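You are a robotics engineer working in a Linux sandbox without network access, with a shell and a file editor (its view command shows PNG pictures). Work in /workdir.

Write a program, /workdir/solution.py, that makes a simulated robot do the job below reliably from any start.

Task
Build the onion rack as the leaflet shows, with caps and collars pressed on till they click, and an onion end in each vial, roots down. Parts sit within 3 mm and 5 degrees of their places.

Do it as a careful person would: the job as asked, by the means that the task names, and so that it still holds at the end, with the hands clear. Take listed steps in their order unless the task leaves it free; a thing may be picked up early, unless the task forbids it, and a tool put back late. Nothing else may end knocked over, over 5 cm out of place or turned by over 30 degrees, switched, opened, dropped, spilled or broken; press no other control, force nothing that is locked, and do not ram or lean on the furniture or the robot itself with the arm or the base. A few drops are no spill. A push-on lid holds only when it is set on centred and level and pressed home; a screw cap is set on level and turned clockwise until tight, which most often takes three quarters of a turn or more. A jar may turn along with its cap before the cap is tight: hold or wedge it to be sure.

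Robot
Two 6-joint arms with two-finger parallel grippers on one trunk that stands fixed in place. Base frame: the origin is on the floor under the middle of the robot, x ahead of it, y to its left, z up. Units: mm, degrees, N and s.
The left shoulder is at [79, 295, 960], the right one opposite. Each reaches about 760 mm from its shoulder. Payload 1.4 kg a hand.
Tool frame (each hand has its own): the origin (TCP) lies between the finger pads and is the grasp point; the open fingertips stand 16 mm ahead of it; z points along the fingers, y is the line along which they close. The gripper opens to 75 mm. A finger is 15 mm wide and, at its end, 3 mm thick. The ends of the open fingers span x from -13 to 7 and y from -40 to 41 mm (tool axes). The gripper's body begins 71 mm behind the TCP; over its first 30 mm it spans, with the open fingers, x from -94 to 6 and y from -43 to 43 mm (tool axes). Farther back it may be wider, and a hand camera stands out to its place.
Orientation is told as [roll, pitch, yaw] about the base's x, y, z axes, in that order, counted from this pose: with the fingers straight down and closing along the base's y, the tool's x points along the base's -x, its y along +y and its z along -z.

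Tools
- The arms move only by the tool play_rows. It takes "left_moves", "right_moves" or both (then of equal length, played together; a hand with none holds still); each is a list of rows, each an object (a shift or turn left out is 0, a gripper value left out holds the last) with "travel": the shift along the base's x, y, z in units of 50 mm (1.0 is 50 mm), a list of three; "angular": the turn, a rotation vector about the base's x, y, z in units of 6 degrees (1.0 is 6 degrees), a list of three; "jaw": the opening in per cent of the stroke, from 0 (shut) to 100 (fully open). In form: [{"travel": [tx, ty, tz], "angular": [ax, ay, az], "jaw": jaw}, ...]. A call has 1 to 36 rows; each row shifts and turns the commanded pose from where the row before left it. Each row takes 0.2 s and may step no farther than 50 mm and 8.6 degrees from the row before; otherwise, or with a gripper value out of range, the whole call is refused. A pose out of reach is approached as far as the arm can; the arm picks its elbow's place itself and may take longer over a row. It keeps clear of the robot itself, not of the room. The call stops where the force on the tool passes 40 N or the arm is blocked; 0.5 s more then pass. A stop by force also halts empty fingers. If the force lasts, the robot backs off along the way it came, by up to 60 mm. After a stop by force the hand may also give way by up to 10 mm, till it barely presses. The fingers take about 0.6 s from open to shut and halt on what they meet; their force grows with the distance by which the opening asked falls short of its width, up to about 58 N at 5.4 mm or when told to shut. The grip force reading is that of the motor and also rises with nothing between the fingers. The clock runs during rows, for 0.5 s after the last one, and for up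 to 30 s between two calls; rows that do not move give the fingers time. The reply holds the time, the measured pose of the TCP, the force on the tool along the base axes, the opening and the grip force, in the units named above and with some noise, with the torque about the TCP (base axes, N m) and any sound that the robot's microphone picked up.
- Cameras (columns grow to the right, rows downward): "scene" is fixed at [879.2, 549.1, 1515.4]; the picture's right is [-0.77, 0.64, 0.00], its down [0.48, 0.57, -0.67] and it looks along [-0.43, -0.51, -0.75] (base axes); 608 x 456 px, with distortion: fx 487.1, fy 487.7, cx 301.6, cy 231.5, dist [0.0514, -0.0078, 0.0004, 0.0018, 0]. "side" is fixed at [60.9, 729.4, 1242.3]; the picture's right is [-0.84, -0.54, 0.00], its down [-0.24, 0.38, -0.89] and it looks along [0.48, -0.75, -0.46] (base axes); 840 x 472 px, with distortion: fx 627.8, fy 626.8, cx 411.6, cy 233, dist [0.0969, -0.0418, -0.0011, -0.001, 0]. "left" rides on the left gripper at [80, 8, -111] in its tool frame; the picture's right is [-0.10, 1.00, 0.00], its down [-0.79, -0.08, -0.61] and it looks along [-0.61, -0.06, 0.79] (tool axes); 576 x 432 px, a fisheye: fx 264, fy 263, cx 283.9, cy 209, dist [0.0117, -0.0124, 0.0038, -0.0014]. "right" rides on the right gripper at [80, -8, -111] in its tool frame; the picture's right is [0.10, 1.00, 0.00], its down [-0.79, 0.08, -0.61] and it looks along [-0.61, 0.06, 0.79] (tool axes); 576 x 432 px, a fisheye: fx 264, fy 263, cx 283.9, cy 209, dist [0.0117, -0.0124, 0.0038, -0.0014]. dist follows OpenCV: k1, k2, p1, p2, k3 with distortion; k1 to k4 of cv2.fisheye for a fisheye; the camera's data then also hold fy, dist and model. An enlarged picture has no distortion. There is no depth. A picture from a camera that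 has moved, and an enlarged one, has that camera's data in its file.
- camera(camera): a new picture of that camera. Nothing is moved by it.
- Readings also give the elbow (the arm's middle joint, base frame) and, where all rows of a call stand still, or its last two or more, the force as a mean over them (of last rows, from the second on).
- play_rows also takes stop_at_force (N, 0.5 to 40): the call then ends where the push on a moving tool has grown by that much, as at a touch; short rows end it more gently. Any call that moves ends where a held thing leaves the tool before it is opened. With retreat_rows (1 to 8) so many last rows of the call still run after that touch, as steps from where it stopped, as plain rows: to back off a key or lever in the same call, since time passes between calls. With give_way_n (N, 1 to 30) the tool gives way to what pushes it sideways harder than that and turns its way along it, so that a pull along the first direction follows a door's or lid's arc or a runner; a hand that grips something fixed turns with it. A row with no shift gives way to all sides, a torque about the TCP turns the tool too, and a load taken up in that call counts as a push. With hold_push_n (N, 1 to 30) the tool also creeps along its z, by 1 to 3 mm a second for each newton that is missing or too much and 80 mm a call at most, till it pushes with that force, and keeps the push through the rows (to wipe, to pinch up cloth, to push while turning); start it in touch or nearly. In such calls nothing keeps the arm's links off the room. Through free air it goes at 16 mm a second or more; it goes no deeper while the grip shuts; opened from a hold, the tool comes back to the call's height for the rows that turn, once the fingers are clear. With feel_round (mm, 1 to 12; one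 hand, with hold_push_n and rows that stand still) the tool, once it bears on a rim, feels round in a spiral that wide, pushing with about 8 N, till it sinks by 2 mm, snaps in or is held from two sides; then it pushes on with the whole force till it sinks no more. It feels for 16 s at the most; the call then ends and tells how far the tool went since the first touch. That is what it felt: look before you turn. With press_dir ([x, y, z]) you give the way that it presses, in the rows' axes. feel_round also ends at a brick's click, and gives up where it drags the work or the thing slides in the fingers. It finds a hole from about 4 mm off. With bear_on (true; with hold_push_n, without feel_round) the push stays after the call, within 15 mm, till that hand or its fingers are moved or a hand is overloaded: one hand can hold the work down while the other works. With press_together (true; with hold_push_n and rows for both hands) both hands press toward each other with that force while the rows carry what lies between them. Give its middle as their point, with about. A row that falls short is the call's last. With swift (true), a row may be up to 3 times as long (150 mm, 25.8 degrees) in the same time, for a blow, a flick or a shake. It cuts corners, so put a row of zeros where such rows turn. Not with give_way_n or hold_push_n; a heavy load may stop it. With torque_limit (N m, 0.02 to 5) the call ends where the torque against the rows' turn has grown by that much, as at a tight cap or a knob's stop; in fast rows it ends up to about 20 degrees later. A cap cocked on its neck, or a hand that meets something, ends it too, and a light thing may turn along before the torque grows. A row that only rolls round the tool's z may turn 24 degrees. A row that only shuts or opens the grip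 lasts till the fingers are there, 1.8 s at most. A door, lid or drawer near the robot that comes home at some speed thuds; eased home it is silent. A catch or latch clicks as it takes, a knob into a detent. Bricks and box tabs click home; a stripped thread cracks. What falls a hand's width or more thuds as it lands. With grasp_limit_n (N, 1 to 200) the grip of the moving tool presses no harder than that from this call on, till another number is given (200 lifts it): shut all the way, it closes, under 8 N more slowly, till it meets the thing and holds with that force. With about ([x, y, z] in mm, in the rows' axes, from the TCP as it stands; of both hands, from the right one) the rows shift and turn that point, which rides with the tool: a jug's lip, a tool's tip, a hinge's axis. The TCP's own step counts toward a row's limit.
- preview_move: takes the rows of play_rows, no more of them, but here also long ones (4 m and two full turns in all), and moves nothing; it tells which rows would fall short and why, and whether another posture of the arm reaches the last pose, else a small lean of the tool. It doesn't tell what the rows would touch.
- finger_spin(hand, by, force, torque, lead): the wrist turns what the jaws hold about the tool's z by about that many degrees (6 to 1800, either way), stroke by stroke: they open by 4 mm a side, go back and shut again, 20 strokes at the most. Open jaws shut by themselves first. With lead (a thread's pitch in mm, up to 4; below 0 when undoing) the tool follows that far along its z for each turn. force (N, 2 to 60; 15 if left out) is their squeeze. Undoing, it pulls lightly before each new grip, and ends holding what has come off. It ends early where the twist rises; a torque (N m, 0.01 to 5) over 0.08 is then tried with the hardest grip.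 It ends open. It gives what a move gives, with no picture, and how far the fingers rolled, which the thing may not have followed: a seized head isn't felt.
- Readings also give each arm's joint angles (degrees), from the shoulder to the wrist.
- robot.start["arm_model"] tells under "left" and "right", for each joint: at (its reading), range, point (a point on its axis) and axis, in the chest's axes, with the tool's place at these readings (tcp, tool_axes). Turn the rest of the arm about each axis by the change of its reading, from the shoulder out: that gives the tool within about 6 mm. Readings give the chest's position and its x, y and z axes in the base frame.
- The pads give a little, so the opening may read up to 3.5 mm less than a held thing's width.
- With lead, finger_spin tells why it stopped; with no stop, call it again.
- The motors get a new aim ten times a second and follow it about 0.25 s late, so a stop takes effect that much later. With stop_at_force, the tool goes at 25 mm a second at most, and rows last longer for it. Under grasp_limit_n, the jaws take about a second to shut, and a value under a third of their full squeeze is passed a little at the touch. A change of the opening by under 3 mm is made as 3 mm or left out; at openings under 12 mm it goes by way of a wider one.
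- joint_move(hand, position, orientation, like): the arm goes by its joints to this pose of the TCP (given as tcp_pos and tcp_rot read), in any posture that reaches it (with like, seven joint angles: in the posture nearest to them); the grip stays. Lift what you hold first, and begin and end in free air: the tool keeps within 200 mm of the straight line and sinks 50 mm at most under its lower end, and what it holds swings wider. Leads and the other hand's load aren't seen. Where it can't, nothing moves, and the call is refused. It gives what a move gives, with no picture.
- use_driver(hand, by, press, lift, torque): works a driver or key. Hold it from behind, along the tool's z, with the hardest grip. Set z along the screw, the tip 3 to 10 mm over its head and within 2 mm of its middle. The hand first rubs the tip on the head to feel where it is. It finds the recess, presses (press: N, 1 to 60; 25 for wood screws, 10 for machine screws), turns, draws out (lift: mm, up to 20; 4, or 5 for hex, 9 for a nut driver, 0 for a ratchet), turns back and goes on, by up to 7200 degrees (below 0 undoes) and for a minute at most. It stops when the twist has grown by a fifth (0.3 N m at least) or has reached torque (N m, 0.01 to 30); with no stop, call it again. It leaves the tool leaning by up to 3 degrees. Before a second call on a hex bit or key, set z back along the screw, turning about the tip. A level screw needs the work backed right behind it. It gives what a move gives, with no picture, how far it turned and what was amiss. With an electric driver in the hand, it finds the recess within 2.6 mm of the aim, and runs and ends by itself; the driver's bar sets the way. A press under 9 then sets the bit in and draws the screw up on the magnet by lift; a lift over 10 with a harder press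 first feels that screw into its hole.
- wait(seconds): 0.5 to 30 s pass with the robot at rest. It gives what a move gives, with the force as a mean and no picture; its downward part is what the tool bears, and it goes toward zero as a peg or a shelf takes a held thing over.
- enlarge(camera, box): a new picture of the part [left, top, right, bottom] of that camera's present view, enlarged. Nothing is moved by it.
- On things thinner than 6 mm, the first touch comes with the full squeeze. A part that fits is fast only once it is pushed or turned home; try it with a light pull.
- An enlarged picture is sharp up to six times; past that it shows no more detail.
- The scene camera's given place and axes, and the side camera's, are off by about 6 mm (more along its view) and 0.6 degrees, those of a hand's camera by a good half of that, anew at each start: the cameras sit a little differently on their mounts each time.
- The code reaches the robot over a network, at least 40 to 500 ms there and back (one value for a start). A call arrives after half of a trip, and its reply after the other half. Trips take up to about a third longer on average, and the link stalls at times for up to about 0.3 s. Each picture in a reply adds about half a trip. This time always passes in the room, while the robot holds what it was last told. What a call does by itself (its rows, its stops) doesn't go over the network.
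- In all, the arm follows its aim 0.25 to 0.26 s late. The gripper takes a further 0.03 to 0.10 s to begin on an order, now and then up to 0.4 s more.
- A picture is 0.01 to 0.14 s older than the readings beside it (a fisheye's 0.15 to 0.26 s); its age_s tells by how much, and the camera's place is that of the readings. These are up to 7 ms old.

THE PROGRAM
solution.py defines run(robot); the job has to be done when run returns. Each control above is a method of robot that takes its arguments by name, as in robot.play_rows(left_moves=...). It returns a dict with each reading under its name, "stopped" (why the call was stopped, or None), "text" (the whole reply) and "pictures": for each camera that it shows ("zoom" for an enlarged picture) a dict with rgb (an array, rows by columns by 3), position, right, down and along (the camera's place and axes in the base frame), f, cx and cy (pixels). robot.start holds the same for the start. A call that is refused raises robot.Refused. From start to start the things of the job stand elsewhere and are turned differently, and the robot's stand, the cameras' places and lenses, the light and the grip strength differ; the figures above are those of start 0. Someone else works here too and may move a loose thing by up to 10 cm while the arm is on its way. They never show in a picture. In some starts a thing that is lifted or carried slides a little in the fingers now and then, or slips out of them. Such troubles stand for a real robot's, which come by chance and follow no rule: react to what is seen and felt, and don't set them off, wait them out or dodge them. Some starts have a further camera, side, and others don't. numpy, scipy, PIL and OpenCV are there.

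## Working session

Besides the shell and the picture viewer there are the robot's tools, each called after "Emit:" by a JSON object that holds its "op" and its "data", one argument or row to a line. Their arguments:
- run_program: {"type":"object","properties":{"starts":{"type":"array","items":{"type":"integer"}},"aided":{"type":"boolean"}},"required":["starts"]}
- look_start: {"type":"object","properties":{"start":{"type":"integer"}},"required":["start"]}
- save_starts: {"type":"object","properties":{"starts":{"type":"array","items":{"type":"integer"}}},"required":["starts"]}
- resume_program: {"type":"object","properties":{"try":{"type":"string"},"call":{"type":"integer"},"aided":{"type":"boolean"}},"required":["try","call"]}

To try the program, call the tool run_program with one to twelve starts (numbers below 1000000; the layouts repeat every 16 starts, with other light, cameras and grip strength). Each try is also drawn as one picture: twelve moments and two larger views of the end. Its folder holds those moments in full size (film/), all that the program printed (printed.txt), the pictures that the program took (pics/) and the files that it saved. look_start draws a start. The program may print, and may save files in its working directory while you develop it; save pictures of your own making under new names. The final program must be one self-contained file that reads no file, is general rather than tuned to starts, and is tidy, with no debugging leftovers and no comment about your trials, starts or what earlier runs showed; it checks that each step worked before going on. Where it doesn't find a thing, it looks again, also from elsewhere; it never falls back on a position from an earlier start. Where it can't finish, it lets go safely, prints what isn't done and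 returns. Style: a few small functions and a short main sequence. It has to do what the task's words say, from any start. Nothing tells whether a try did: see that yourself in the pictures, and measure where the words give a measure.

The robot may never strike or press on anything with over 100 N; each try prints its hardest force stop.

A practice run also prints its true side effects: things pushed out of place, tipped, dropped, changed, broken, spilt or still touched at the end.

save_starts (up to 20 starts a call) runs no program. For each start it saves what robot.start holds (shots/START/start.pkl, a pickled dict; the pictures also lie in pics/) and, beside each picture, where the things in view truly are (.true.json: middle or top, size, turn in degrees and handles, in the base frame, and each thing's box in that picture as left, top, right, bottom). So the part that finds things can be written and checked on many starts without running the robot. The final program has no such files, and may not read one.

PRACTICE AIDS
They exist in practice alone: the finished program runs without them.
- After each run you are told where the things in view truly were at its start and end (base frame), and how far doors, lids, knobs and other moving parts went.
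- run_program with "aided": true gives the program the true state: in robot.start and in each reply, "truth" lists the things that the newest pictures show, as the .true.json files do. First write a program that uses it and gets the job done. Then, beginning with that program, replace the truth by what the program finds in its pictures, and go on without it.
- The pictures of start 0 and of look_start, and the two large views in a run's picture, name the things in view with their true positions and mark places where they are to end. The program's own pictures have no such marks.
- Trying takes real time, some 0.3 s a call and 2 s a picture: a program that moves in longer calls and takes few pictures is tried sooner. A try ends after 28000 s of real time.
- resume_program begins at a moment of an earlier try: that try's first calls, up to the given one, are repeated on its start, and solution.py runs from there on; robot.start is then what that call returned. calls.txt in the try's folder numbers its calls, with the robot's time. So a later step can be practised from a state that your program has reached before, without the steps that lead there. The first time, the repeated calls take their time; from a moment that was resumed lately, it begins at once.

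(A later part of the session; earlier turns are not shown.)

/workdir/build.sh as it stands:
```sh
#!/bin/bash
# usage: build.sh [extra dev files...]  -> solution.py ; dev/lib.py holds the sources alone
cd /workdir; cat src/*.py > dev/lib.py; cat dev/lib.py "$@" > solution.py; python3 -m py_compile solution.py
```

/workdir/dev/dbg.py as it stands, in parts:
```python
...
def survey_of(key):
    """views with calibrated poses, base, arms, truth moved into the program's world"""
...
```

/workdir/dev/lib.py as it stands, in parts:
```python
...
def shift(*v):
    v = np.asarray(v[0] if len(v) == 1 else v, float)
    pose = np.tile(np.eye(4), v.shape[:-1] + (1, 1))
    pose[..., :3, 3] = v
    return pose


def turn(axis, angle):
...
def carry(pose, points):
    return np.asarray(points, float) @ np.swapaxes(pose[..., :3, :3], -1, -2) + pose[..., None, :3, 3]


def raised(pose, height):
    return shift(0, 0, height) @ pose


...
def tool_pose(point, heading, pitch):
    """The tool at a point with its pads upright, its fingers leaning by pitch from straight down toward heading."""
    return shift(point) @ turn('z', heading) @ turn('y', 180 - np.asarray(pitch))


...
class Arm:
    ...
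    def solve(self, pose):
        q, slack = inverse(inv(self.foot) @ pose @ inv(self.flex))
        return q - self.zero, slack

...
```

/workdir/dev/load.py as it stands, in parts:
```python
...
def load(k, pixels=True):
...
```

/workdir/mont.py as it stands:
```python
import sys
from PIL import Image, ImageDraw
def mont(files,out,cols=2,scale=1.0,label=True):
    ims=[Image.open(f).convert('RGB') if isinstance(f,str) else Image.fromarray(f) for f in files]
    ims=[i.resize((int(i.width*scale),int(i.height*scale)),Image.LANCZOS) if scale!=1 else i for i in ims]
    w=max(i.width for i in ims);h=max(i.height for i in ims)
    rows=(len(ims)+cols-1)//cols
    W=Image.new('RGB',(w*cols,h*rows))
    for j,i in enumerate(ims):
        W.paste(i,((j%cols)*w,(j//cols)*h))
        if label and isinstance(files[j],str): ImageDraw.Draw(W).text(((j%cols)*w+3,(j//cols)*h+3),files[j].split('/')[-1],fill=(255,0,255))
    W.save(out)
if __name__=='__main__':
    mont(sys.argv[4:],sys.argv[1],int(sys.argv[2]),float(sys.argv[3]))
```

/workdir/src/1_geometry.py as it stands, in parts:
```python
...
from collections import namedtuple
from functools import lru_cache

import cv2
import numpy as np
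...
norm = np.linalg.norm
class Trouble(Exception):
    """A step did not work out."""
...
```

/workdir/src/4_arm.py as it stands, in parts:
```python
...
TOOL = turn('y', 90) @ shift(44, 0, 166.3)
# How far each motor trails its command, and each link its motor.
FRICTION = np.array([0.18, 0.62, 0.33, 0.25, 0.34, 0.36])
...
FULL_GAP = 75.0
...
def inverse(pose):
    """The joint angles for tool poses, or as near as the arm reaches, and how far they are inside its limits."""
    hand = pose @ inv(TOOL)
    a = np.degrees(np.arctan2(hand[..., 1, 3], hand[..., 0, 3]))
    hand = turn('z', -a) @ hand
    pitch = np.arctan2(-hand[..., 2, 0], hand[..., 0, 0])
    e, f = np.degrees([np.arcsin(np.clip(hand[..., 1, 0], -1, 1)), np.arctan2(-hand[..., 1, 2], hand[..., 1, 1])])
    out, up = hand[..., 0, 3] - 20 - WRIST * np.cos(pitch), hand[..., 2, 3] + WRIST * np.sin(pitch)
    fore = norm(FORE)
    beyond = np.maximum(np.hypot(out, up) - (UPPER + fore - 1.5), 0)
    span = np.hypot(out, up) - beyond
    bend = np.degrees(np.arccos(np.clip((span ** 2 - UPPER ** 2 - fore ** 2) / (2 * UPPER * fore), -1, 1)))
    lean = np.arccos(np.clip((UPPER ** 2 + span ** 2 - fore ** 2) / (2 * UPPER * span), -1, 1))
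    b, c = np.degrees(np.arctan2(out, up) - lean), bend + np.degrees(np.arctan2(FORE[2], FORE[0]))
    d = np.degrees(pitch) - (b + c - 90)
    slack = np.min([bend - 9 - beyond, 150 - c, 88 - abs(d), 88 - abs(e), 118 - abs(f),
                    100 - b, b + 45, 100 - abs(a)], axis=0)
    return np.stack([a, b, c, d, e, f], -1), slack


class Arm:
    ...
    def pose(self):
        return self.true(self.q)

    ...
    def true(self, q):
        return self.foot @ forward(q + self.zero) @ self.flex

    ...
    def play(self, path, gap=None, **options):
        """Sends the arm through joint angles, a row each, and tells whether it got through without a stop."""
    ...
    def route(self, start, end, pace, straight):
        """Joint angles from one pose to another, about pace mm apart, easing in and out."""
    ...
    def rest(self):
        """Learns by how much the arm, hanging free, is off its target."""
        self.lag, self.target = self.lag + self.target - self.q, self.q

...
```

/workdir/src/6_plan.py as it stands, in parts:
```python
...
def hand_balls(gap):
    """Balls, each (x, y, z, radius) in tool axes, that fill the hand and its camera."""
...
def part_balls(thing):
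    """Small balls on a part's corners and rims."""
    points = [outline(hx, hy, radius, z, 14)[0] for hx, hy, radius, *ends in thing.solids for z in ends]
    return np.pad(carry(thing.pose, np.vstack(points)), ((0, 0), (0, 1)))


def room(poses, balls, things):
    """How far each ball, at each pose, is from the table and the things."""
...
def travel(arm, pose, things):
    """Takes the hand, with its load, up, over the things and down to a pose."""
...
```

```bash
cd /workdir && cat src/6_plan.py src/7_job.py dev/hooks.py dev/exp7.py dev/logger.py
```

```text
# ---------------------------------------------------------------- planning grasps and ways

Grip = namedtuple('Grip', 'width gap force headings holds')
ROUND, SQUARE, OBLONG = np.arange(0, 360, 10)[:, None], np.arange(0, 360, 10).reshape(4, 9), np.array([[90], [270]])
# Headings in one column are alike by the part's symmetry. A hold is (x, z) in the part and z in the tool.
GRIPS = {
    'post': Grip(12, 30, 60, SQUARE, [(0, 71, 8)]),
    'rail': Grip(28, 50, 60, OBLONG, [(0, 12, 8), (-56, 12, 8), (56, 12, 8)]),
    'cap': Grip(24, 40, 60, ROUND, [(0, 13, 8), (0, 14, 12)]),
    'vial': Grip(32, 46, 20, ROUND, [(0, 84, 8), (0, 70, 8)]),
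    'collar': Grip(34, 48, 40, ROUND, [(0, 15.5, 8)]),
    'onion': Grip(12, 28, 4, ROUND, [(0, 75, 8), (0, 105, 13)]),
}
PITCHES = np.arange(-120, 121, 5)


def hand_balls(gap):
    """Balls, each (x, y, z, radius) in tool axes, that fill the hand and its camera."""
    balls = [(88, y, -120, 16) for y in (-8, 8)] + [(x, 0, -123, 9) for x in (25, 45, 65)]
    balls += [(x, y, -72, 19) for x in (-84, -57, -31, -5) for y in (-32, 0, 32)]
    balls += [(-43, 0, z, radius) for z, radius in ((-105, 38), (-140, 38), (-190, 52))]
    for z, back, radius in (14.7, 6.5, 1.3), (8, 13, 1.8), (0, 20, 2.5), (-10, 29, 4), (-22, 40, 7), (-44, 85, 13):
        for x in np.linspace(6.5 - radius, radius - back, 3 + back // 20 if back > 10 else 3):
            balls += [(x, side * (gap / 2 + radius), z, radius) for side in (-1, 1)]
    return np.array(balls, float)


def part_balls(thing):
    """Small balls on a part's corners and rims."""
    points = [outline(hx, hy, radius, z, 14)[0] for hx, hy, radius, *ends in thing.solids for z in ends]
    return np.pad(carry(thing.pose, np.vstack(points)), ((0, 0), (0, 1)))


def room(poses, balls, things):
    """How far each ball, at each pose, is from the table and the things."""
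    centres = carry(poses, balls[:, :3])
    distance = centres[..., 2] - TABLE
    for thing in things:
        distance = np.minimum(distance, thing.distance(centres))
    return distance - balls[:, 3]


@lru_cache
def grasps(kind):
    """The tool poses, in a part's axes, that hold it, and what speaks against each; both as [symmetry, grasp]."""
    grip = GRIPS[kind]
    poses = np.stack([tool_pose([x, 0, z], grip.headings[..., None], PITCHES) @ shift(0, 0, -depth)
                      for x, z, depth in grip.holds], 2)
    if kind == 'rail':
        poses[1] = turn('z', 180) @ poses[0]
        fouled = np.abs(PITCHES - 30) > 30
    else:
        centres = carry(poses, hand_balls(grip.width + 1)[:, :3])
        fouled = (Thing(kind, np.eye(4)).distance(centres) < hand_balls(0)[:, 3]).any(-1)
    costs = np.where(fouled, np.inf, 0) + 0.5 * np.arange(len(grip.holds))[:, None] + np.zeros(poses.shape[:4])
    return poses.reshape(len(poses), -1, 4, 4), costs.reshape(len(poses), -1)


def strain(arm, poses, balls, things, lift):
    """What speaks against tool poses: joints near their limits, a leaning hand and things close by."""
    q, slack = arm.solve(poses)
    slack = np.minimum(slack, arm.solve(raised(poses, lift))[1] + 6)
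    costs = np.full(slack.shape, np.inf)
    usable = (slack > 2) & (poses[..., 2, 2] < 0.3)
    free = room(poses[usable], balls, things)
    costs[usable] = (np.where(free.min(-1) > 0.8, 0.5 * np.exp(-np.maximum(free, 0) / 4).sum(-1), np.inf)
                     + 6 * np.exp(-slack[usable] / 6) + ((poses[usable][:, 2, 0] + 0.25) / 0.5) ** 2
                     + (q[usable][:, 4] / 50) ** 2 + (q[usable][:, 5] / 70) ** 2)
    return costs


def rate(arm, kind, pose, things):
    """The cost of each grasp on a part at a pose."""
    poses, costs = grasps(kind)
    usable = np.isfinite(costs)
    near = [thing for thing in things if thing.distance(pose[None, :3, 3])[0] < 330]
    costs = costs.copy()
    costs[usable] += strain(arm, pose @ poses[usable], hand_balls(GRIPS[kind].gap), near, 30)
    return costs


Move = namedtuple('Move', 'cost arm grasp goal')


def best_move(arms, kind, start, goal, rated):
    """The best arm and grasp to take a part from one pose to another, and the goal turned to suit that grasp.

    rated(arm, pose) gives the costs of the grasps there.
    """
    moves = []
    for arm in arms:
        first, second = rated(arm, start), rated(arm, goal)
        total = first.min(0) + second.min(0)
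        k = total.argmin()
        poses = grasps(kind)[0][:, k]
        grasp = poses[first[:, k].argmin()]
        moves.append(Move(total[k], arm, grasp, goal @ poses[second[:, k].argmin()] @ inv(grasp)))
    return min(moves, key=lambda move: move.cost)


def travel(arm, pose, things):
    """Takes the hand, with its load, up, over the things and down to a pose."""
    balls = hand_balls(max(arm.gap, arm.jaw * FULL_GAP / 100))
    if arm.load:
        balls = np.vstack([balls, part_balls(arm.load)])
    start = arm.true(arm.target)
    ways = []
    for height in max(start[2, 3], pose[2, 3]) + np.arange(0, 200, 20):
        above = [raised(end, height - end[2, 3]) for end in (start, pose)]
        for straight in (False, True):
            fine = arm.route(*above, 8, straight)
            if arm.solve(arm.true(fine))[1].min() > -1 and np.abs(np.diff(fine, axis=0)).max(initial=0) < 6:
                free = room(arm.true(np.vstack([arm.solve(above[0])[0], fine])), balls, things).min(1)
                wanted = np.clip(np.minimum(np.arange(len(free)), np.arange(len(free))[::-1]) * 2.0 + 3, 0, 18)
                ways.append((min(0, (free - wanted).min()), -len(ways), above, straight))
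        if ways and max(ways)[0] == 0:
            break
    _, _, above, straight = max(ways)
    path = np.vstack([arm.route(start, above[0], 25, True), arm.route(*above, 40, straight),
                      arm.route(above[1], pose, 25, True)])
    if not arm.play([*path, path[-1], path[-1]]):
        raise Trouble(f'the {arm.side} arm was stopped on its way')
    arm.rest()


# ---------------------------------------------------------------- handling parts

class Bench:
    """The arms, and what is known of the rack so far, the loose parts and the fixtures round them."""

    def __init__(self, robot):
        self.arms = [Arm(robot, side) for side in ('left', 'right')]
        self.rack, self.loose, self.fixtures = [], [], []

    def things(self, *but):
        return [thing for thing in self.rack + self.loose + self.fixtures if thing not in but]


def corners(thing):
    return part_balls(thing)[:, :3]


def held(arm):
    """The part in the hand, where it is now."""
    return Thing(arm.load.kind, arm.pose @ arm.load.pose)


def refit(view, things, others, pivot, spread, reach, least=0.5):
    """Corrects the poses of things, as one body, from a picture, and tells whether they were seen."""
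    move, share = align(view, things, pivot, spread, reach, others)
    if share > least:
        for thing in things:
            thing.pose = move @ thing.pose
    return share > least


def pick(bench, arm, part, grasp):
    """Lines the hand up over a loose part, grips it and lifts it."""
    grip = GRIPS[part.kind]
    yaw = 0.01 if len(grip.headings) > 4 and tilt_of(part.pose) < 45 else 4
    arm.play([arm.target], gap=grip.gap)
    travel(arm, raised(part.pose @ grasp, 45), bench.things())
    for height, reach in (22, 12), (0, 3):
        view = arm.look(corners(part))
        if not refit(view, [part], bench.things(part), shift(part.middle), [6, 6, 2, 0.3, 0.3, yaw], reach):
            raise Trouble(f'a {part.kind} is not where it was seen')
        arm.settle(raised(part.pose @ grasp, height), point=(0, 0, 8))
    arm.load = Thing(part.kind, inv(arm.pose) @ part.pose)
    arm.play([arm.target] * 6, gap=0, grasp_limit_n=grip.force)
    bench.loose.remove(part)
    arm.glide(raised(arm.pose, 30), 10)
    arm.rest()


def look_at_load(arm, view, reach):
    """Corrects the load's pose in the hand from a picture."""
    part, tool = held(arm), view.pose @ inv(arm.mount)
    part.pose = tool @ arm.load.pose
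    spin = 0.01 if len(GRIPS[part.kind].headings) > 4 else 3
    seen = refit(view, [part], [], frame(part.pose[:3, :3], carry(tool, [[0, 0, 8]])[0]), [2, 2, 2, 2, 2, spin], reach)
    arm.load.pose = inv(tool) @ part.pose
    return seen


def line_up(bench, arm, goal, host, heights):
    """Brings the load to the last of the heights over its goal, which is given in the host's axes."""
    travel(arm, raised(host.pose @ goal, heights[0]) @ inv(arm.load.pose), bench.things())
    for height, reach in zip(heights[1:], (6, 2, 2, 2)):
        view = arm.look(np.vstack([corners(held(arm)), carry(host.pose @ goal, [[30, 30, 0], [-30, -30, 0]])]))
        look_at_load(arm, view, reach)
        refit(view, bench.rack, [held(arm)], shift((host.pose @ goal)[:3, 3]), [3, 3, 2, 0.3, 0.3, 0.5], reach)
        arm.settle(raised(host.pose @ goal, height) @ inv(arm.load.pose), 0.6, arm.load.pose[:3, 3])


def release(arm):
    arm.play([arm.target] * 2, gap=GRIPS[arm.load.kind].gap)
    arm.load = None
    arm.glide(raised(arm.pose, 35), 10)
    arm.rest()


# ---- development hooks
np.set_printoptions(precision=1, suppress=True, linewidth=200)
KINDS = {'slate base': 'base', 'square post': 'post', 'vial rail': 'rail', 'growing vial': 'vial', 'green onion end': 'onion', 'post cap': 'cap', 'vial collar': 'collar'}
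_align = align
_dbg = dict(n=0, robot=None)


def align(view, things, pivot, spread, reach, others=(), turns=(0,)):
    move, share = _align(view, things, pivot, spread, reach, others, turns)
    if _dbg['robot'] is not None and hasattr(view, 'q'):
        _dbg['robot'].note(what='align', pose=view.pose, things=[(t.kind, t.pose, t.solids) for t in things], others=[(t.kind, t.pose, t.solids) for t in others],
                           pivot=pivot, spread=spread, reach=reach, move=move, share=share, pic=view.number, tool=view.tool, gap=view.gap)
    return move, share


_view = Arm.view
def _numbered(self, picture):
    view = _view(self, picture); view.number = self.robot.n; view.tool = view.pose @ inv(self.mount); view.gap = self.gap
    return view
Arm.view = _numbered


def say(*a):
    _dbg['robot'].note(what='say', text=' '.join(str(x) for x in a))


def true_survey(robot, bench):
    truth = list(robot.start['truth'])
    for a in bench.arms: park(a)
    base = None
    for a in bench.arms:
        base, views = calibrate(a, base)
        robot.note(what='cal', side=a.side, zero=a.zero, flex=a.flex, mount=a.mount, foot=a.foot, base=base)
    b = [t for t in truth if t['name'] == 'slate base'][0]
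    B = shift(*b['centre'][:2], 740) @ turn('z', b['yaw'])
    if B[:3, 0] @ base[:3, 0] < 0: B = B @ turn('z', 180)
    W = base @ inv(B)
    if base[1, 0] < 0: base = base @ turn('z', 180)
    bench.rack = [Thing('base', base)]
    for t in truth:
        k = KINDS[t['name']]; P = W @ shift(t['centre']) @ turn('z', t['yaw'])
        if k == 'onion': P = P @ turn('x', -90)
        if k != 'base': bench.loose.append(Thing(k, P @ shift(0, 0, -SHAPES[k][-1][4] / 2)))
    bench.fixtures = [Thing('platform', shift(0, 0, 700), [(165, 440, 0, 0, 150)])]
    _dbg['robot'] = robot


def run(robot):
    robot=Logged(robot); bench=Bench(robot); true_survey(robot,bench); base=bench.rack[0]
    # stiffness
    a=bench.arms[0]
    for pitch in(10,45):
        P=tool_pose(carry(base.pose,[[120,-32*np.sign(base.pose[0,1])*-1,28]])[0],-30,pitch)@shift(-6*(pitch>5),0,-16)
        a.play([a.target],gap=0); travel(a,raised(P,15),bench.things()); a.settle(raised(P,6)); say('stiff',pitch)
        for d in(0,5,10,15,20,25,30,20,10,0,-10):
            ok=a.glide(raised(P,-d),5); say(d,ok,'dq',a.target-a.q,'dp',gap_between(P,a.pose),'F',a.reply['left_ft_force'])
            if not ok: break
        a.glide(raised(P,30)); a.rest()
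    park(a)
    posts=sorted([t for t in bench.loose if t.kind=='post'],key=lambda t:t.middle[1])
    for part,x,off in zip(posts,SOCKETS,([0,0,0],[1.5,1.5,0])):
        G=base.pose@shift(x,0,14); oth=bench.things(part)
        m=best_move(bench.arms,'post',part.pose,G,lambda a,P:rate(a,'post',P,oth)); a=m.arm
        say('move',a.side,m.cost)
        pick(bench,a,part,m.grasp); say('gap',a.gap,'load',gap_between(inv(m.grasp),a.load.pose))
        goal=inv(base.pose)@m.goal
        line_up(bench,a,goal,base,(30,20,17,17)); say('lined',gap_between(base.pose@goal,held(a).pose),'load',gap_between(inv(m.grasp),a.load.pose))
        T=base.pose@goal@inv(a.load.pose)
        if any(off): T=shift(off)@T; a.settle(raised(T,17))
        a.glide(raised(T,8),3); e=gap_between(base.pose@goal,held(a).pose); say('down',e,a.reply[a.side+'_ft_force'])
        a.look(corners(held(a)))
        if e[2]>11.5:
            a.play([a.target]*2,hold_push_n=10,feel_round=4,press_dir=[0,0,-1]); a.restart(); say(a.reply['text'][-700:]); say('felt',gap_between(base.pose@goal,held(a).pose))
        else:
            a.glide(raised(T,-5),4); say('home',gap_between(base.pose@goal,held(a).pose),a.reply[a.side+'_ft_force'])
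        v=a.look(corners(held(a))); look_at_load(a,v,4)
        th=held(a); release(a); bench.rack.append(th); v=a.look(corners(th)); refit(v,[th],[base],shift(th.middle),[3,3,3,2,2,2],4); say('final',gap_between(base.pose@goal,th.pose))
        park(a)
import cv2, pickle as _pk, time as _tm
class Logged:
    """Development wrapper: keeps every call and reply (without pixels)."""
    def __init__(s, robot):
        s._r = robot; s.start = robot.start; s.Refused = robot.Refused; s.n = 0
        s._f = open('log.pkl', 'wb'); s._put('start', {}, robot.start)
    def _put(s, name, kw, r):
        r = dict(r); r['pictures'] = {c: {**{k: v for k, v in p.items() if k != 'rgb'}, 'png': cv2.imencode('.png', p['rgb'])[1]} for c, p in r.get('pictures', {}).items()}
        _pk.dump((s.n, name, kw, r), s._f); s._f.flush()
    def note(s, **kw):
        _pk.dump((s.n, 'note', kw, {}), s._f); s._f.flush()
    def __getattr__(s, name):
        def call(**kw):
            s.n += 1
            r = getattr(s._r, name)(**kw); s._put(name, kw, r); return r
        return call
```

```bash
cd /workdir && cat dev/dbg.py dev/says.py dev/fits.py dev/load.py dev/t_plan.py dev/t4.py dev/t5.py; cat runs/010_start22/printed.txt | tail -20
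```

```text
"""Offline helpers."""
import sys; sys.path[:0]=['/workdir','/workdir/dev']
from lib import *
from load import load
from mont import mont
np.set_printoptions(precision=2,suppress=True,linewidth=170)
def draw(view,things,others=(),col=(255,0,0),img=None,s=1):
    if img is None:
        img=cv2.resize(view.rgb,None,fx=s,fy=s,interpolation=cv2.INTER_CUBIC)
    pts,_,_=visible_edges(view,things,others)
    for u,v in (view.project(pts)+.5)*s-.5:
        cv2.circle(img,(int(round(u)),int(round(v))),0 if s*view.focal[0]<500 else 1,col,-1)
    return img
class Fake:
    def __init__(s,start): s.start=start
def tpose(t,h):
    return shift(np.array(t['centre'])-[0,0,h/2])@turn('z',t.get('turn',0))
def survey_of(key):
    """views with calibrated poses, base, arms, truth moved into the program's world"""
    L=load(key); st=L[0][3]; arms={s:Arm(Fake(st),s) for s in('left','right')}; views=[]; truth=[]
    pics={'left':[],'right':[]}
    for n,name,kw,r in L:
        for t in r.get('truth',[]):
            if not any(t['name']==s['name'] and t['centre']==s['centre'] for s in truth): truth.append(t)
        if name=="play_rows":
            a=arms["left" if "left_moves" in kw else "right"]; a.reply=r; m=a.joints(a.reading); a.q=np.clip(a.q,m-PLAY,m+PLAY)
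        if name=="camera": r["pictures"][kw["camera"]]["state"]=(arms[kw["camera"]].reply,arms[kw["camera"]].q)
        if name=='camera': pics[kw['camera']].append(r['pictures'][kw['camera']])
        if name=='note' and kw.get('what')=='cal':
            a=arms[kw['side']]; a.zero,a.flex,a.mount,a.foot=kw['zero'],kw['flex'],kw['mount'],kw['foot']; base=kw['base']
            for p in pics[kw['side']]:
                a.reply,a.q=p["state"]; v=a.view(p); v.side=a.side; views.append(v)
    b=[t for t in truth if t['name']=='slate base'][0]
    B=shift(*b['centre'][:2],740)@turn('z',b['yaw'])
    if B[:3,0]@base[:3,0]<0: B=B@turn('z',180)
    W=base@inv(B)
    kinds={'slate base':'base','square post':'post','vial rail':'rail','growing vial':'vial','green onion end':'onion','post cap':'cap','vial collar':'collar'}
    things=[]
    for t in truth:
        k=kinds[t['name']]; h=SHAPES[k][-1][4]
        P=W@shift(t['centre'])@turn('z',t['yaw'])
        if k=='onion': P=P@turn('x',-90)
        things.append(Thing(k,P@shift(0,0,-h/2)))
    return views,base,arms,things
def trace(key,side,first=0,last=10**9):
    """commanded (accumulated) and read joint angles per call"""
    L=load(key,pixels=False); a=Arm(Fake({**L[0][3],'pictures':load_start_pics(key)}),side); aim=a.reading; out=[]
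    for n,name,kw,r in L[1:]:
        if name=='play_rows' and side+'_moves' in kw:
            path=[]
            for row in kw[side+'_moves']:
                aim=displaced(aim,np.r_[np.array(row.get('travel',[0,0,0]))*50,np.array(row.get('angular',[0,0,0]))*6]); path.append(a.joints(aim))
            a.reply=r
            if first<=n<=last: out.append((n,np.array(path),a.joints(a.reading),r,kw))
            if r['stopped']: aim=a.reading
        elif name=='note' and first<=n<=last: out.append((n,None,None,None,kw))
    return out
def load_start_pics(key):
    import pickle,load as _l
    r=pickle.load(open(_l.rundir(key)+'/log.pkl','rb'))[3]
    return {c:{**p,'rgb':cv2.imdecode(p['png'],1)} for c,p in r['pictures'].items()}
import sys; sys.path.insert(0,'/workdir/dev')
from load import load
lo,hi=(int(sys.argv[2]),int(sys.argv[3])) if len(sys.argv)>3 else (0,10**9)
for n,name,kw,r in load(sys.argv[1],pixels=False):
    if not lo<=n<=hi: continue
    if name=='note' and kw.get('what')=='say': print(n,kw['text'])
    if name=='note' and kw.get('what')=='align' and '-a' in sys.argv: print('   ',kw['pic'],'align',[t[0] for t in kw['things']][:2],'%.2f'%kw['share'])
    if name!='note' and (r.get('stopped') or 'short by' in r.get('text','')): print(n,name,'STOP',r.get('stopped'),[l for l in r['text'].split('\n') if 'short' in l])
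"""fits.py run first last [cols scale]: draws the fits (blue before, red after) in the pictures of those calls"""
from dbg import *
L=load(sys.argv[1]); lo,hi=int(sys.argv[2]),int(sys.argv[3]); pics={}; ims={}
for n,name,kw,r in L:
    if not lo<=n<=hi: continue
    if name in('camera','enlarge'):
        pics[n]=list(r['pictures'].values())[0]; ims[n]=pics[n]['rgb'].copy(); cv2.putText(ims[n],str(n),(4,20),0,.7,(255,0,255),2); line=0
    if name=='note' and kw.get('what')=='align' and kw['pic'] in pics:
        v=View(pics[kw['pic']]); v.pose=kw['pose']
        for piece in hand_pieces(kw['gap']): v.cover(carry(kw['tool'],piece))
        oth=[Thing(*t) for t in kw['others']]
        try:
            if '-b' in sys.argv: draw(v,[Thing(*t) for t in kw['things']],oth,(0,80,255),ims[kw['pic']])
            draw(v,[Thing(k,kw['move']@p,s) for k,p,s in kw['things']],oth,(255,0,0),ims[kw['pic']])
        except Exception as e: print(e)
        line+=1; cv2.putText(ims[kw['pic']],'%s %.2f'%(kw['things'][0][0],kw['share']),(4,20+22*line),0,.7,(255,0,255),2)
a=[x for x in sys.argv[4:] if x[0]!='-']
mont(list(ims.values()),'/tmp/m1.png',int(a[0]) if a else 4,float(a[1]) if len(a)>1 else .8)
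import cv2, pickle, glob, os, numpy as np
from PIL import Image
def rundir(k):
    return sorted(glob.glob(f'/workdir/runs/{k}*'))[0] if isinstance(k,str) else sorted(glob.glob(f'/workdir/runs/{k:03d}_*'))[0]
def load(k, pixels=True):
    d=rundir(k); out=[]; cnt={}
    with open(d+'/log.pkl','rb') as f:
        while True:
            try: n,name,kw,r=pickle.load(f)
            except EOFError: break
            if pixels:
                for c,p in r.get('pictures',{}).items():
                    if 'png' in p: p['rgb']=cv2.imdecode(p['png'],1)
                    else:
                        k=cnt.get(c,0); cnt[c]=k+1
                        p['rgb']=np.array(Image.open(sorted(glob.glob(f'{d}/pics/*_{c}.png'))[k]).convert('RGB'))
            out.append((n,name,kw,r))
    return out
from dbg import *
import pickle,time,os
from lib_truth import truth
kinds={'slate base':'base','square post':'post','vial rail':'rail','growing vial':'vial','green onion end':'onion','post cap':'cap','vial collar':'collar'}
def scene(i):
    os.chdir('/workdir'); T=truth(i); st=pickle.load(open(f'shots/{i}/start.pkl','rb')); things=[]
    for t in T:
        k=kinds[t['name']]; P=shift(t['centre'])@turn('z',t['yaw'])
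        if k=='onion': P=P@turn('x',-90)
        things.append(Thing(k,P@shift(0,0,-SHAPES[k][-1][4]/2)))
    return [Arm(Fake(st),s) for s in('left','right')],things
def describe(p): return '%d/%d'%(np.degrees(np.arctan2(-p[0,1],p[1,1])),np.degrees(np.arctan2(p[2,0],-p[2,2]))*-1)
if __name__=='__main__':
  for i in range(16):
    arms,things=scene(i); base=[t for t in things if t.kind=='base'][0]; B=base.pose
    if B[1,0]<0: B=B@turn('z',180)
    things.append(Thing('x',shift(0,0,700),[(165,440,0,0,150)]))
    out=[]; t0=time.time()
    for kind,xs,z in(('post',SOCKETS,14),('rail',[0],72),('cap',SOCKETS,84),('vial',WELLS,14),('collar',WELLS,95),('onion',WELLS,42)):
        parts=[t for t in things if t.kind==kind]; parts.sort(key=lambda t:t.middle[1]); out.append('|'+kind)
        for p,x in zip(parts,xs):
            oth=[t for t in things if t is not p]; G=B@shift(x,0,z)
            m=best_move(arms,kind,p.pose,G,lambda a,P:rate(a,kind,P,oth))
            out.append('%s%.1f(%s>%s)'%(m.arm.side[0],m.cost,describe(p.pose@m.grasp),describe(m.goal@m.grasp)) if np.isfinite(m.cost) else 'X[%s]'%','.join('%d'%np.isfinite(rate(a,kind,P,oth)).any() for P in(p.pose,G) for a in arms))
            p.pose=G
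    print(i,*out,'%.1fs'%(time.time()-t0))
from dbg import *
ims=[]
for k in sys.argv[1:]:
    views,base,arms,things=survey_of(k)
    G=grid((150,950),(-700,600),1.6,TABLE); st=[]
    for v in views:
        px=v.project(G); c=sample(v.rgb.astype(np.float32),px); c[~v.shows(px)]=np.nan
        c[norm(G-v.eye,axis=2)>650]=np.nan; st.append(c)
    import warnings; warnings.simplefilter('ignore')
    m=np.nan_to_num(np.nanmedian(st,axis=0)).astype(np.uint8)[::-1,::-1].copy()
    for x in range(200,950,100): cv2.line(m,(0,int((950-x)/1.6)),(8,int((950-x)/1.6)),(255,0,0)); cv2.putText(m,str(x),(10,int((950-x)/1.6)+4),0,.35,(255,0,0))
    for y in range(-600,600,100): cv2.putText(m,str(y),(int((600-y)/1.6)-10,495),0,.35,(255,0,0)); cv2.line(m,(int((600-y)/1.6),478),(int((600-y)/1.6),485),(255,0,0))
    ims.append(m)
mont(ims,'/tmp/m1.png',2,1)
from dbg import *
def score(views,things,blur=1.0):
    s=n=0
    for v in views:
        pts,d,_=visible_edges(v,things,())
        if len(pts)<10: continue
        px,ac=v.edge_pixels(pts,d)
        if not hasattr(v,'sl') or v.sl[0]!=blur: v.sl=(blur,v.slopes(blur))
        du,dv=(sample(x,px) for x in v.sl[1])
        c=norm(du*ac[:,:1]+dv*ac[:,1:],axis=1)-norm(dv*ac[:,:1]-du*ac[:,1:],axis=1)
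        s+=np.clip(c/.8,-1,1).sum(); n+=len(c)
    return s/n
if __name__=='__main__':
  from scipy.optimize import minimize
  views,base,arms,things=survey_of('007_start22')
  def mk(x): return [Thing('leaflet',shift(x[0],x[1],740)@turn('z',x[2])@turn('y',x[3]),[(1,x[4],0,0,x[5])])]
  best=max((score(views,mk([675,-150,-3,l,210,h]),3),l,h) for l in range(20,60,4) for h in(280,297,320,340,360,380)); print(best)
  x=np.array([675,-150,-3,best[1],210,best[2]],float)
  for b in(3,1.2):
    r=minimize(lambda z:-score(views,mk(x+z*[4,4,1,1,4,4]),b),np.zeros(6),method='Nelder-Mead',options=dict(initial_simplex=np.r_[np.zeros((1,6)),np.eye(6)*1.5],maxfev=250)); x=x+r.x*[4,4,1,1,4,4]; print(x,r.fun)
  mont([draw(v,mk(x)) for v in [views[i] for i in (0,4,6,11,13,16)]],'/tmp/m1.png',3,1)
Traceback (most recent call last):
  File "solution.py", line 915, in run
    a.play([a.target],gap=0); travel(a,raised(P,15),bench.things()); a.settle(raised(P,6)); say('stiff',pitch)
                              ~~~~~~^^^^^^^^^^^^^^^^^^^^^^^^^^^^^^^
  File "solution.py", line 762, in travel
    _, _, above, straight = max(ways)
                            ~~~^^^^^^
ValueError: max() iterable argument is empty
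```

View /workdir/start0/pics/000_scene.png

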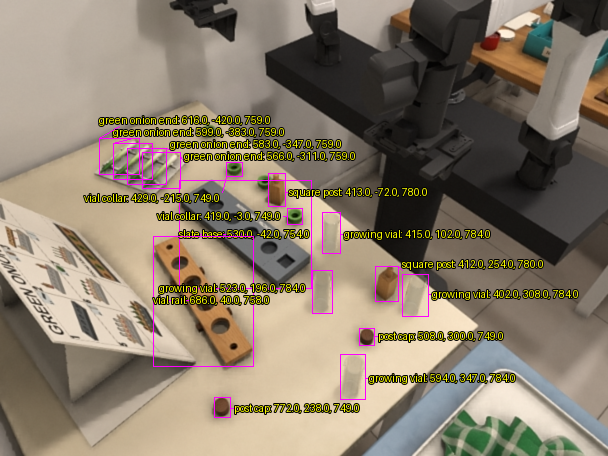

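View /workdir/start0/pics/000_side.png

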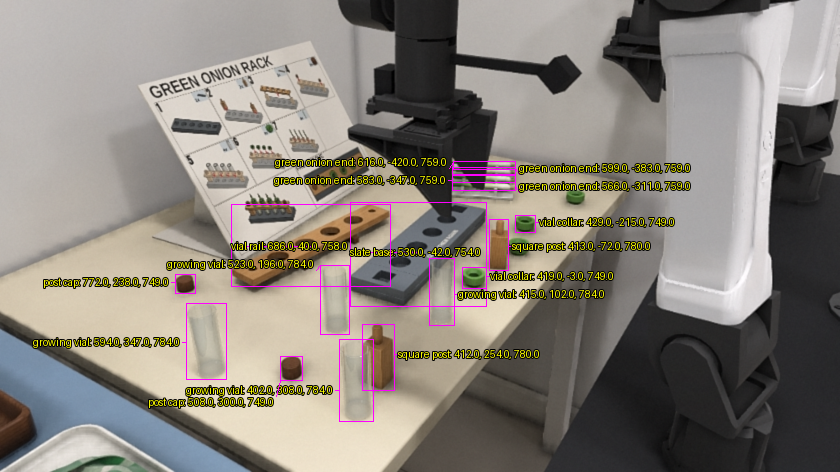

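```bash
cd /workdir/dev && cat > t8.py <<'EOF'
from dbg import *
views,base,arms,things=survey_of('010_start22')
a=arms['left']
if base[1,0]<0: base=base@turn('z',180)
P=tool_pose(carry(base,[[120,-32*np.sign(base[0,1])*-1,28]])[0],-30,10)@shift(-6,0,-16)
S=tool_pose([270,400,1000],0,0)
print(base, a.solve(P), a.solve(S), a.solve(raised(P,1000-P[2,3])))
for h in range(800,1100,20): print(h,a.solve(raised(P,h-P[2,3]))[1],a.solve(raised(S,h-1000))[1])
EOF
python3 t8.py
```

```text
[[ -0.12  -0.99   0.   458.59]
 [  0.99  -0.12   0.   -43.93]
 [  0.     0.     1.   740.  ]
 [  0.     0.     0.     1.  ]] (array([-28.06,  55.31,  67.52,  48.1 ,  -1.31,   4.3 ]), np.float64(40.21705868555304)) (array([ 21.4 ,  -0.06, 101.07,  79.8 ,  -0.87,  23.78]), np.float64(8.52088545919527)) (array([-28.06,  53.46,  23.42,  94.06,  -1.31,   4.3 ]), np.float64(-22.76367306684114))
800 37.733200897645574 18.258747396995886
820 34.27780104980627 19.94421914154651
840 30.59343167785123 21.98358378293591
860 26.64873219887579 24.362094555498658
880 22.3874155198489 27.066356893007438
900 17.704791228534887 30.085548247200478
920 12.381832810211606 26.82275862525647
940 5.8093981618060155 22.19612318431882
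960 -2.9249123102537773 17.616548424805046
980 -12.558237397409759 13.065980043469892
1000 -22.76367306684114 8.52088545919527
1020 -33.50925626985173 3.951372236479088
1040 -44.7638518928747 -0.6808622914603575
1060 -56.49736112700515 -5.426583664771428
1080 -68.68087668593643 -10.35698771293724
```

```bash
cd /workdir && python3 - <<'EOF'
import re
p='src/6_plan.py'; s=open(p).read()
i=s.index('def travel(')
s=s[:i]+'''def travel(arm, pose, things):
    """Takes the hand, with its load, up, over the things and down to a pose."""
    balls = hand_balls(max(arm.gap, arm.jaw * FULL_GAP / 100))
    if arm.load:
        balls = np.vstack([balls, part_balls(arm.load)])
    start = arm.true(arm.target)

    def way(height, straight, paces):
        above = [raised(end, max(0, height - end[2, 3])) for end in (start, pose)]
        legs = zip((start, *above), (*above, pose), paces, (True, straight, True))
        return np.clip(np.vstack([arm.route(*leg) for leg in legs]), *LIMITS)

    def shortfall(path):
        poses = arm.true(path)
        free = room(poses, balls, things).min(1)
        wanted = [free[end] + 0.25 * norm(poses[:, :2, 3] - poses[end, :2, 3], axis=1) for end in (0, -1)]
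        jump = np.abs(np.diff(path, axis=0)).max()
        return max(0, (np.minimum(np.minimum(*wanted), 20) - free).max() - 1) + 100 * (jump > 8)

    best = (np.inf,)
    for height, straight in product(np.arange(min(start[2, 3], pose[2, 3]), 1080, 20), (False, True)):
        best = min(best, (shortfall(way(height, straight, (8, 8, 8))), height, straight))
        if best[0] == 0:
            break
    path = way(*best[1:], (25, 40, 25))
    if not arm.play([*path, path[-1], path[-1]]):
        raise Trouble(f'the {arm.side} arm was stopped on its way')
    arm.rest()
'''
open(p,'w').write(s)
p='src/1_geometry.py'; s=open(p).read()
s=s.replace("from functools import lru_cache\n","from functools import lru_cache\nfrom itertools import product\n")
open(p,'w').write(s)
p='src/4_arm.py'; s=open(p).read()
s=s.replace("# How far each motor trails","LIMITS = np.array([[-100, -45, 0, -88, -88, -118], [100, 100, 150, 88, 88, 118]])\n# How far each motor trails")
s=s.replace('''    slack = np.min([bend - 9 - beyond, 150 - c, 88 - abs(d), 88 - abs(e), 118 - abs(f),
                    100 - b, b + 45, 100 - abs(a)], axis=0)
    return np.stack([a, b, c, d, e, f], -1), slack
''','''    q = np.stack([a, b, c, d, e, f], -1)
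    return q, np.minimum(bend - 9 - beyond, np.minimum(q - LIMITS[0], LIMITS[1] - q).min(-1))
''')
open(p,'w').write(s)
EOF
./build.sh dev/logger.py dev/hooks.py dev/exp7.py; python3 -c "
import pickle;s=pickle.load(open('shots/0/start.pkl','rb'));print(s['arm_model']['left']['range'])"
```

```text
[[-148.0, 173.0], [-88.0, 118.0], [0.0, 0.0], [2.0, 175.0], [-88.0, 88.0], [2.0, 178.0], [-118.0, 118.0]]
```

Emit:
{"op": "run_program", "data": {
  "starts": [22],
  "aided": true
}}

```text
start 22: the program ran to its end; ended at 239 s after 137 calls; force stops 0; side effects: none; picture: runs/011_start22/film.png
truly, at the start (base frame, mm): slate base middle [451.0, -42.0, 754.0], turned -83.0 degrees; square post middle [529.0, 159.0, 780.0], turned 46.0 degrees; square post middle [345.0, 71.0, 780.0], turned -121.0 degrees; vial rail middle [577.0, -88.0, 758.0], turned -96.0 degrees; growing vial middle [278.0, 288.0, 784.0], turned -142.0 degrees; green onion end middle [497.0, -314.0, 759.0], turned -84.0 degrees; growing vial middle [325.0, 212.0, 784.0], turned -78.0 degrees; green onion end middle [502.0, -354.0, 759.0], turned -84.0 degrees; growing vial middle [456.0, 304.0, 784.0], turned -88.0 degrees; green onion end middle [506.0, -394.0, 759.0], turned -84.0 degrees; growing vial middle [303.0, 133.0, 784.0], turned -45.0 degrees; green onion end middle [511.0, -433.0, 759.0], turned -84.0 degrees; post cap middle [453.0, 228.0, 749.0], turned -61.0 degrees; post cap middle [544.0, 226.0, 749.0], turned -143.0 degrees; vial collar middle [402.0, -246.0, 749.0], turned 5.0 degrees; vial collar middle [348.0, -58.0, 749.0], turned 44.0 degrees
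truly, at the end (base frame, mm): slate base middle [451.0, -42.0, 754.0], turned -83.0 degrees; square post middle [407.0, 84.0, 781.0], turned 100.0 degrees; square post middle [468.0, -173.0, 794.0], turned -173.0 degrees; vial rail middle [577.0, -88.0, 758.0], turned -96.0 degrees; growing vial middle [278.0, 288.0, 784.0], turned -142.0 degrees; green onion end middle [497.0, -314.0, 759.0], turned -84.0 degrees; growing vial middle [325.0, 212.0, 784.0], turned -78.0 degrees; green onion end middle [502.0, -354.0, 759.0], turned -84.0 degrees; growing vial middle [456.0, 304.0, 784.0], turned -88.0 degrees; green onion end middle [506.0, -394.0, 759.0], turned -84.0 degrees; growing vial middle [303.0, 133.0, 784.0], turned -45.0 degrees; green onion end middle [511.0, -433.0, 759.0], turned -84.0 degrees; post cap middle [453.0, 228.0, 749.0], turned -61.0 degrees; post cap middle [544.0, 226.0, 749.0], turned -143.0 degrees; vial collar middle [402.0, -246.0, 749.0], turned 5.0 degrees; vial collar middle [348.0, -58.0, 749.0], turned 44.0 degrees
```

```bash
cd /workdir/dev && python3 says.py 011 -a 0 1000 2>/dev/null || python3 says.py 011 0 1000 -a | tail -90
```

```text
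46 stiff 10
47 0 True dq [ 0.   0.1  0.2 -0.6 -0.  -0.1] dp [-1.   0.6  1.5  0.2  0.3 -0.1] F [-1.9, 1.6, 2.4]
48 5 True dq [ 0.   0.5  0.5 -1.4 -0.  -0.1] dp [-1.1  0.6  1.4  0.2  0.3 -0.1] F [1.0, -1.2, 5.0]
49 10 True dq [ 0.   0.9  0.8 -2.1 -0.  -0.1] dp [-1.   0.6  1.   0.2  0.3 -0.1] F [-2.7, 0.4, 6.7]
50 15 True dq [-0.   1.4  1.1 -2.8 -0.  -0.1] dp [-1.   0.7  0.9  0.2  0.3 -0.1] F [0.4, -1.4, 9.2]
51 20 True dq [-0.   1.8  1.4 -3.6 -0.  -0.1] dp [-0.9  0.6  0.4  0.2  0.3 -0.1] F [0.3, -1.9, 11.0]
52 25 True dq [-0.   2.3  1.6 -4.3 -0.  -0.1] dp [-0.9  0.7  0.2  0.2  0.3 -0.1] F [1.5, -0.5, 13.1]
53 30 True dq [-0.   2.8  1.8 -5.  -0.  -0.1] dp [-0.9  0.7  0.   0.2  0.3 -0.1] F [-1.0, -0.9, 14.0]
54 20 True dq [-0.1  2.1  1.  -3.1  0.3 -0.1] dp [-0.7  0.7  0.9 -0.2  0.2 -0. ] F [-0.7, -0.6, 8.0]
55 10 True dq [-0.1  1.2  0.5 -1.7  0.3 -0.1] dp [-0.6  0.6  1.5 -0.2  0.2 -0. ] F [-0.7, 0.3, 2.9]
56 0 True dq [-0.1  0.3 -0.1 -0.2  0.3 -0.1] dp [-0.5  0.6  2.  -0.2  0.2 -0. ] F [0.7, -0.4, -1.2]
57 -10 True dq [-0.1 -0.5 -0.4  0.7  0.3 -0.1] dp [-0.7  0.7  4.2 -0.1  0.3 -0. ] F [0.5, 0.0, -2.0]
61 stiff 45
62 0 True dq [-0.1  0.3 -0.2 -0.1  0.1 -0.1] dp [-1.   0.8  0.5 -0.   0.1 -0.1] F [-4.4, 1.5, 2.0]
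63 5 True dq [-0.1  0.6 -0.1  0.2  0.1 -0.1] dp [ 1.9 -0.7 -0.1 -0.4 -0.6 -0.1] F [-1.8, -0.3, 2.9]
64 10 True dq [-0.1  0.9 -0.   1.   0.2 -0.2] dp [ 5.7 -2.6 -0.5 -0.9 -1.7 -0.2] F [-2.9, 1.1, 3.6]
65 15 True dq [-0.1  1.2  0.   1.8  0.2 -0.2] dp [ 9.2 -4.5 -0.8 -1.4 -2.7 -0.2] F [-3.7, 0.7, 4.4]
66 20 True dq [-0.1  1.4  0.2  2.7  0.2 -0.2] dp [13.3 -6.6 -1.3 -1.9 -3.8 -0.2] F [-2.0, 0.8, 5.2]
67 25 True dq [-0.2  1.3  0.2  3.4  0.2 -0.3] dp [16.2 -7.  -4.7 -2.2 -4.5 -0.2] F [-2.8, 1.9, 4.5]
68 30 True dq [-0.2  1.7  0.4  3.2  0.  -0.3] dp [17.9 -7.4 -6.4 -2.2 -4.8 -0.1] F [-1.6, 0.8, 6.8]
69 20 True dq [-0.2  0.5  0.3  3.9 -0.  -0.3] dp [16.3 -6.4 -4.3 -2.  -4.4 -0. ] F [3.1, -1.7, -3.0]
70 10 True dq [-0.2  0.5  0.5  1.4 -0.2 -0.4] dp [ 9.8 -2.3  0.  -0.7 -2.3  0.1] F [1.0, -0.4, -1.2]
71 0 True dq [-0.2 -0.1  0.2  0.4 -0.2 -0.4] dp [ 3.3  1.4  1.   0.2 -0.6  0.1] F [1.9, -0.7, -2.8]
72 -10 True dq [-0.2 -0.1 -0.   0.2 -0.2 -0.4] dp [ 1.5  2.3  9.5  0.4 -0.3  0.1] F [1.5, -0.1, -2.9]
74 move right 0.03605098058935282
    77 align ['post'] 0.81
    82 align ['post'] 0.81
88 gap 10.6 load [ 2.2  0.1  0.7  0.   0.2 -0. ]
    90 align ['post'] 0.87
    90 align ['base'] 0.85
    94 align ['post'] 0.83
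    94 align ['base'] 0.87
    95 align ['post'] 0.85
    95 align ['base'] 0.83
95 lined [-0.3 -0.3 18.  -0.   0.2  0.3] load [2.2 1.6 2.4 0.7 1.2 0.7]
96 down [ 0.7 -0.3 11.   0.  -0.1  0.1] [-1.2, -1.1, 1.5]
98 home [ 2.3  0.3 -1.7  0.1 -0.3  0. ] [0.3, 0.2, 1.6]
    99 align ['post'] 0.75
    102 align ['post'] 0.77
102 final [ 2.6  0.1 -2.  -0.  -0.9  0. ]
103 move left 0.09649359488210624
    106 align ['post'] 0.85
    111 align ['post'] 0.89
115 gap 10.6 load [ 0.5  0.2  0.5  0.   0.3 -0. ]
    117 align ['post'] 0.90
    117 align ['base', 'post'] 0.98
    122 align ['post'] 0.91
    122 align ['base', 'post'] 0.94
    127 align ['post'] 0.93
    127 align ['base', 'post'] 0.93
127 lined [-0.3  0.4 16.3  0.   0.2  0. ] load [ 1.3 -0.3 -1.2 -0.4 -0.1 -0.9]
130 down [ 4.3  0.9 13.1 -0.1 -0.3 -0.1] [0.0, -0.3, 2.1]
132  0.1]
left_finger_gap: 10.7
left_grip_force: 56.3
left_joint angles: [28.8, 34.9, 0.0, 90.4, 37.9, 85.3, -18.2]
left_elbow: [209.9, 218.2, 1177.0]
right_tcp_pos: [265.0, -399.3, 995.7]
right_tcp_rot: [-0.6, -2.0, 2.4]
right_ft_force: [1.8, 0.4, 1.0]
right_mean force: [1.49, -0.05, 0.14]
right_torque: [-0.06, -0.01, -0.04]
right_finger_gap: 75.0
right_grip_force: 0.1
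right_joint angles: [-21.5, -2.8, 0.0, 103.4, 77.3, 89.7, -23.9]
right_elbow: [66.9, -302.9, 1223.8]
left joints allow a turn about the tool's z of: [100.0, -140.0]
the left tool went since the first touch: [-0.6, -0.7, -0.3]
chest position: [-0.1, 0.0, 959.9]
chest axes: [[1.0, 0.0, 0.0002], [0.0, 1.0, 0.0], [-0.0002, 0.0, 1.0]]
132 felt [ 7.4  0.6 11.7 -1.  -2.7 -1.1]
    133 align ['post'] 0.91
    136 align ['post'] 0.26
136 final [ 6.5  1.8 11.4 -0.3 -2.2 -1.4]
```

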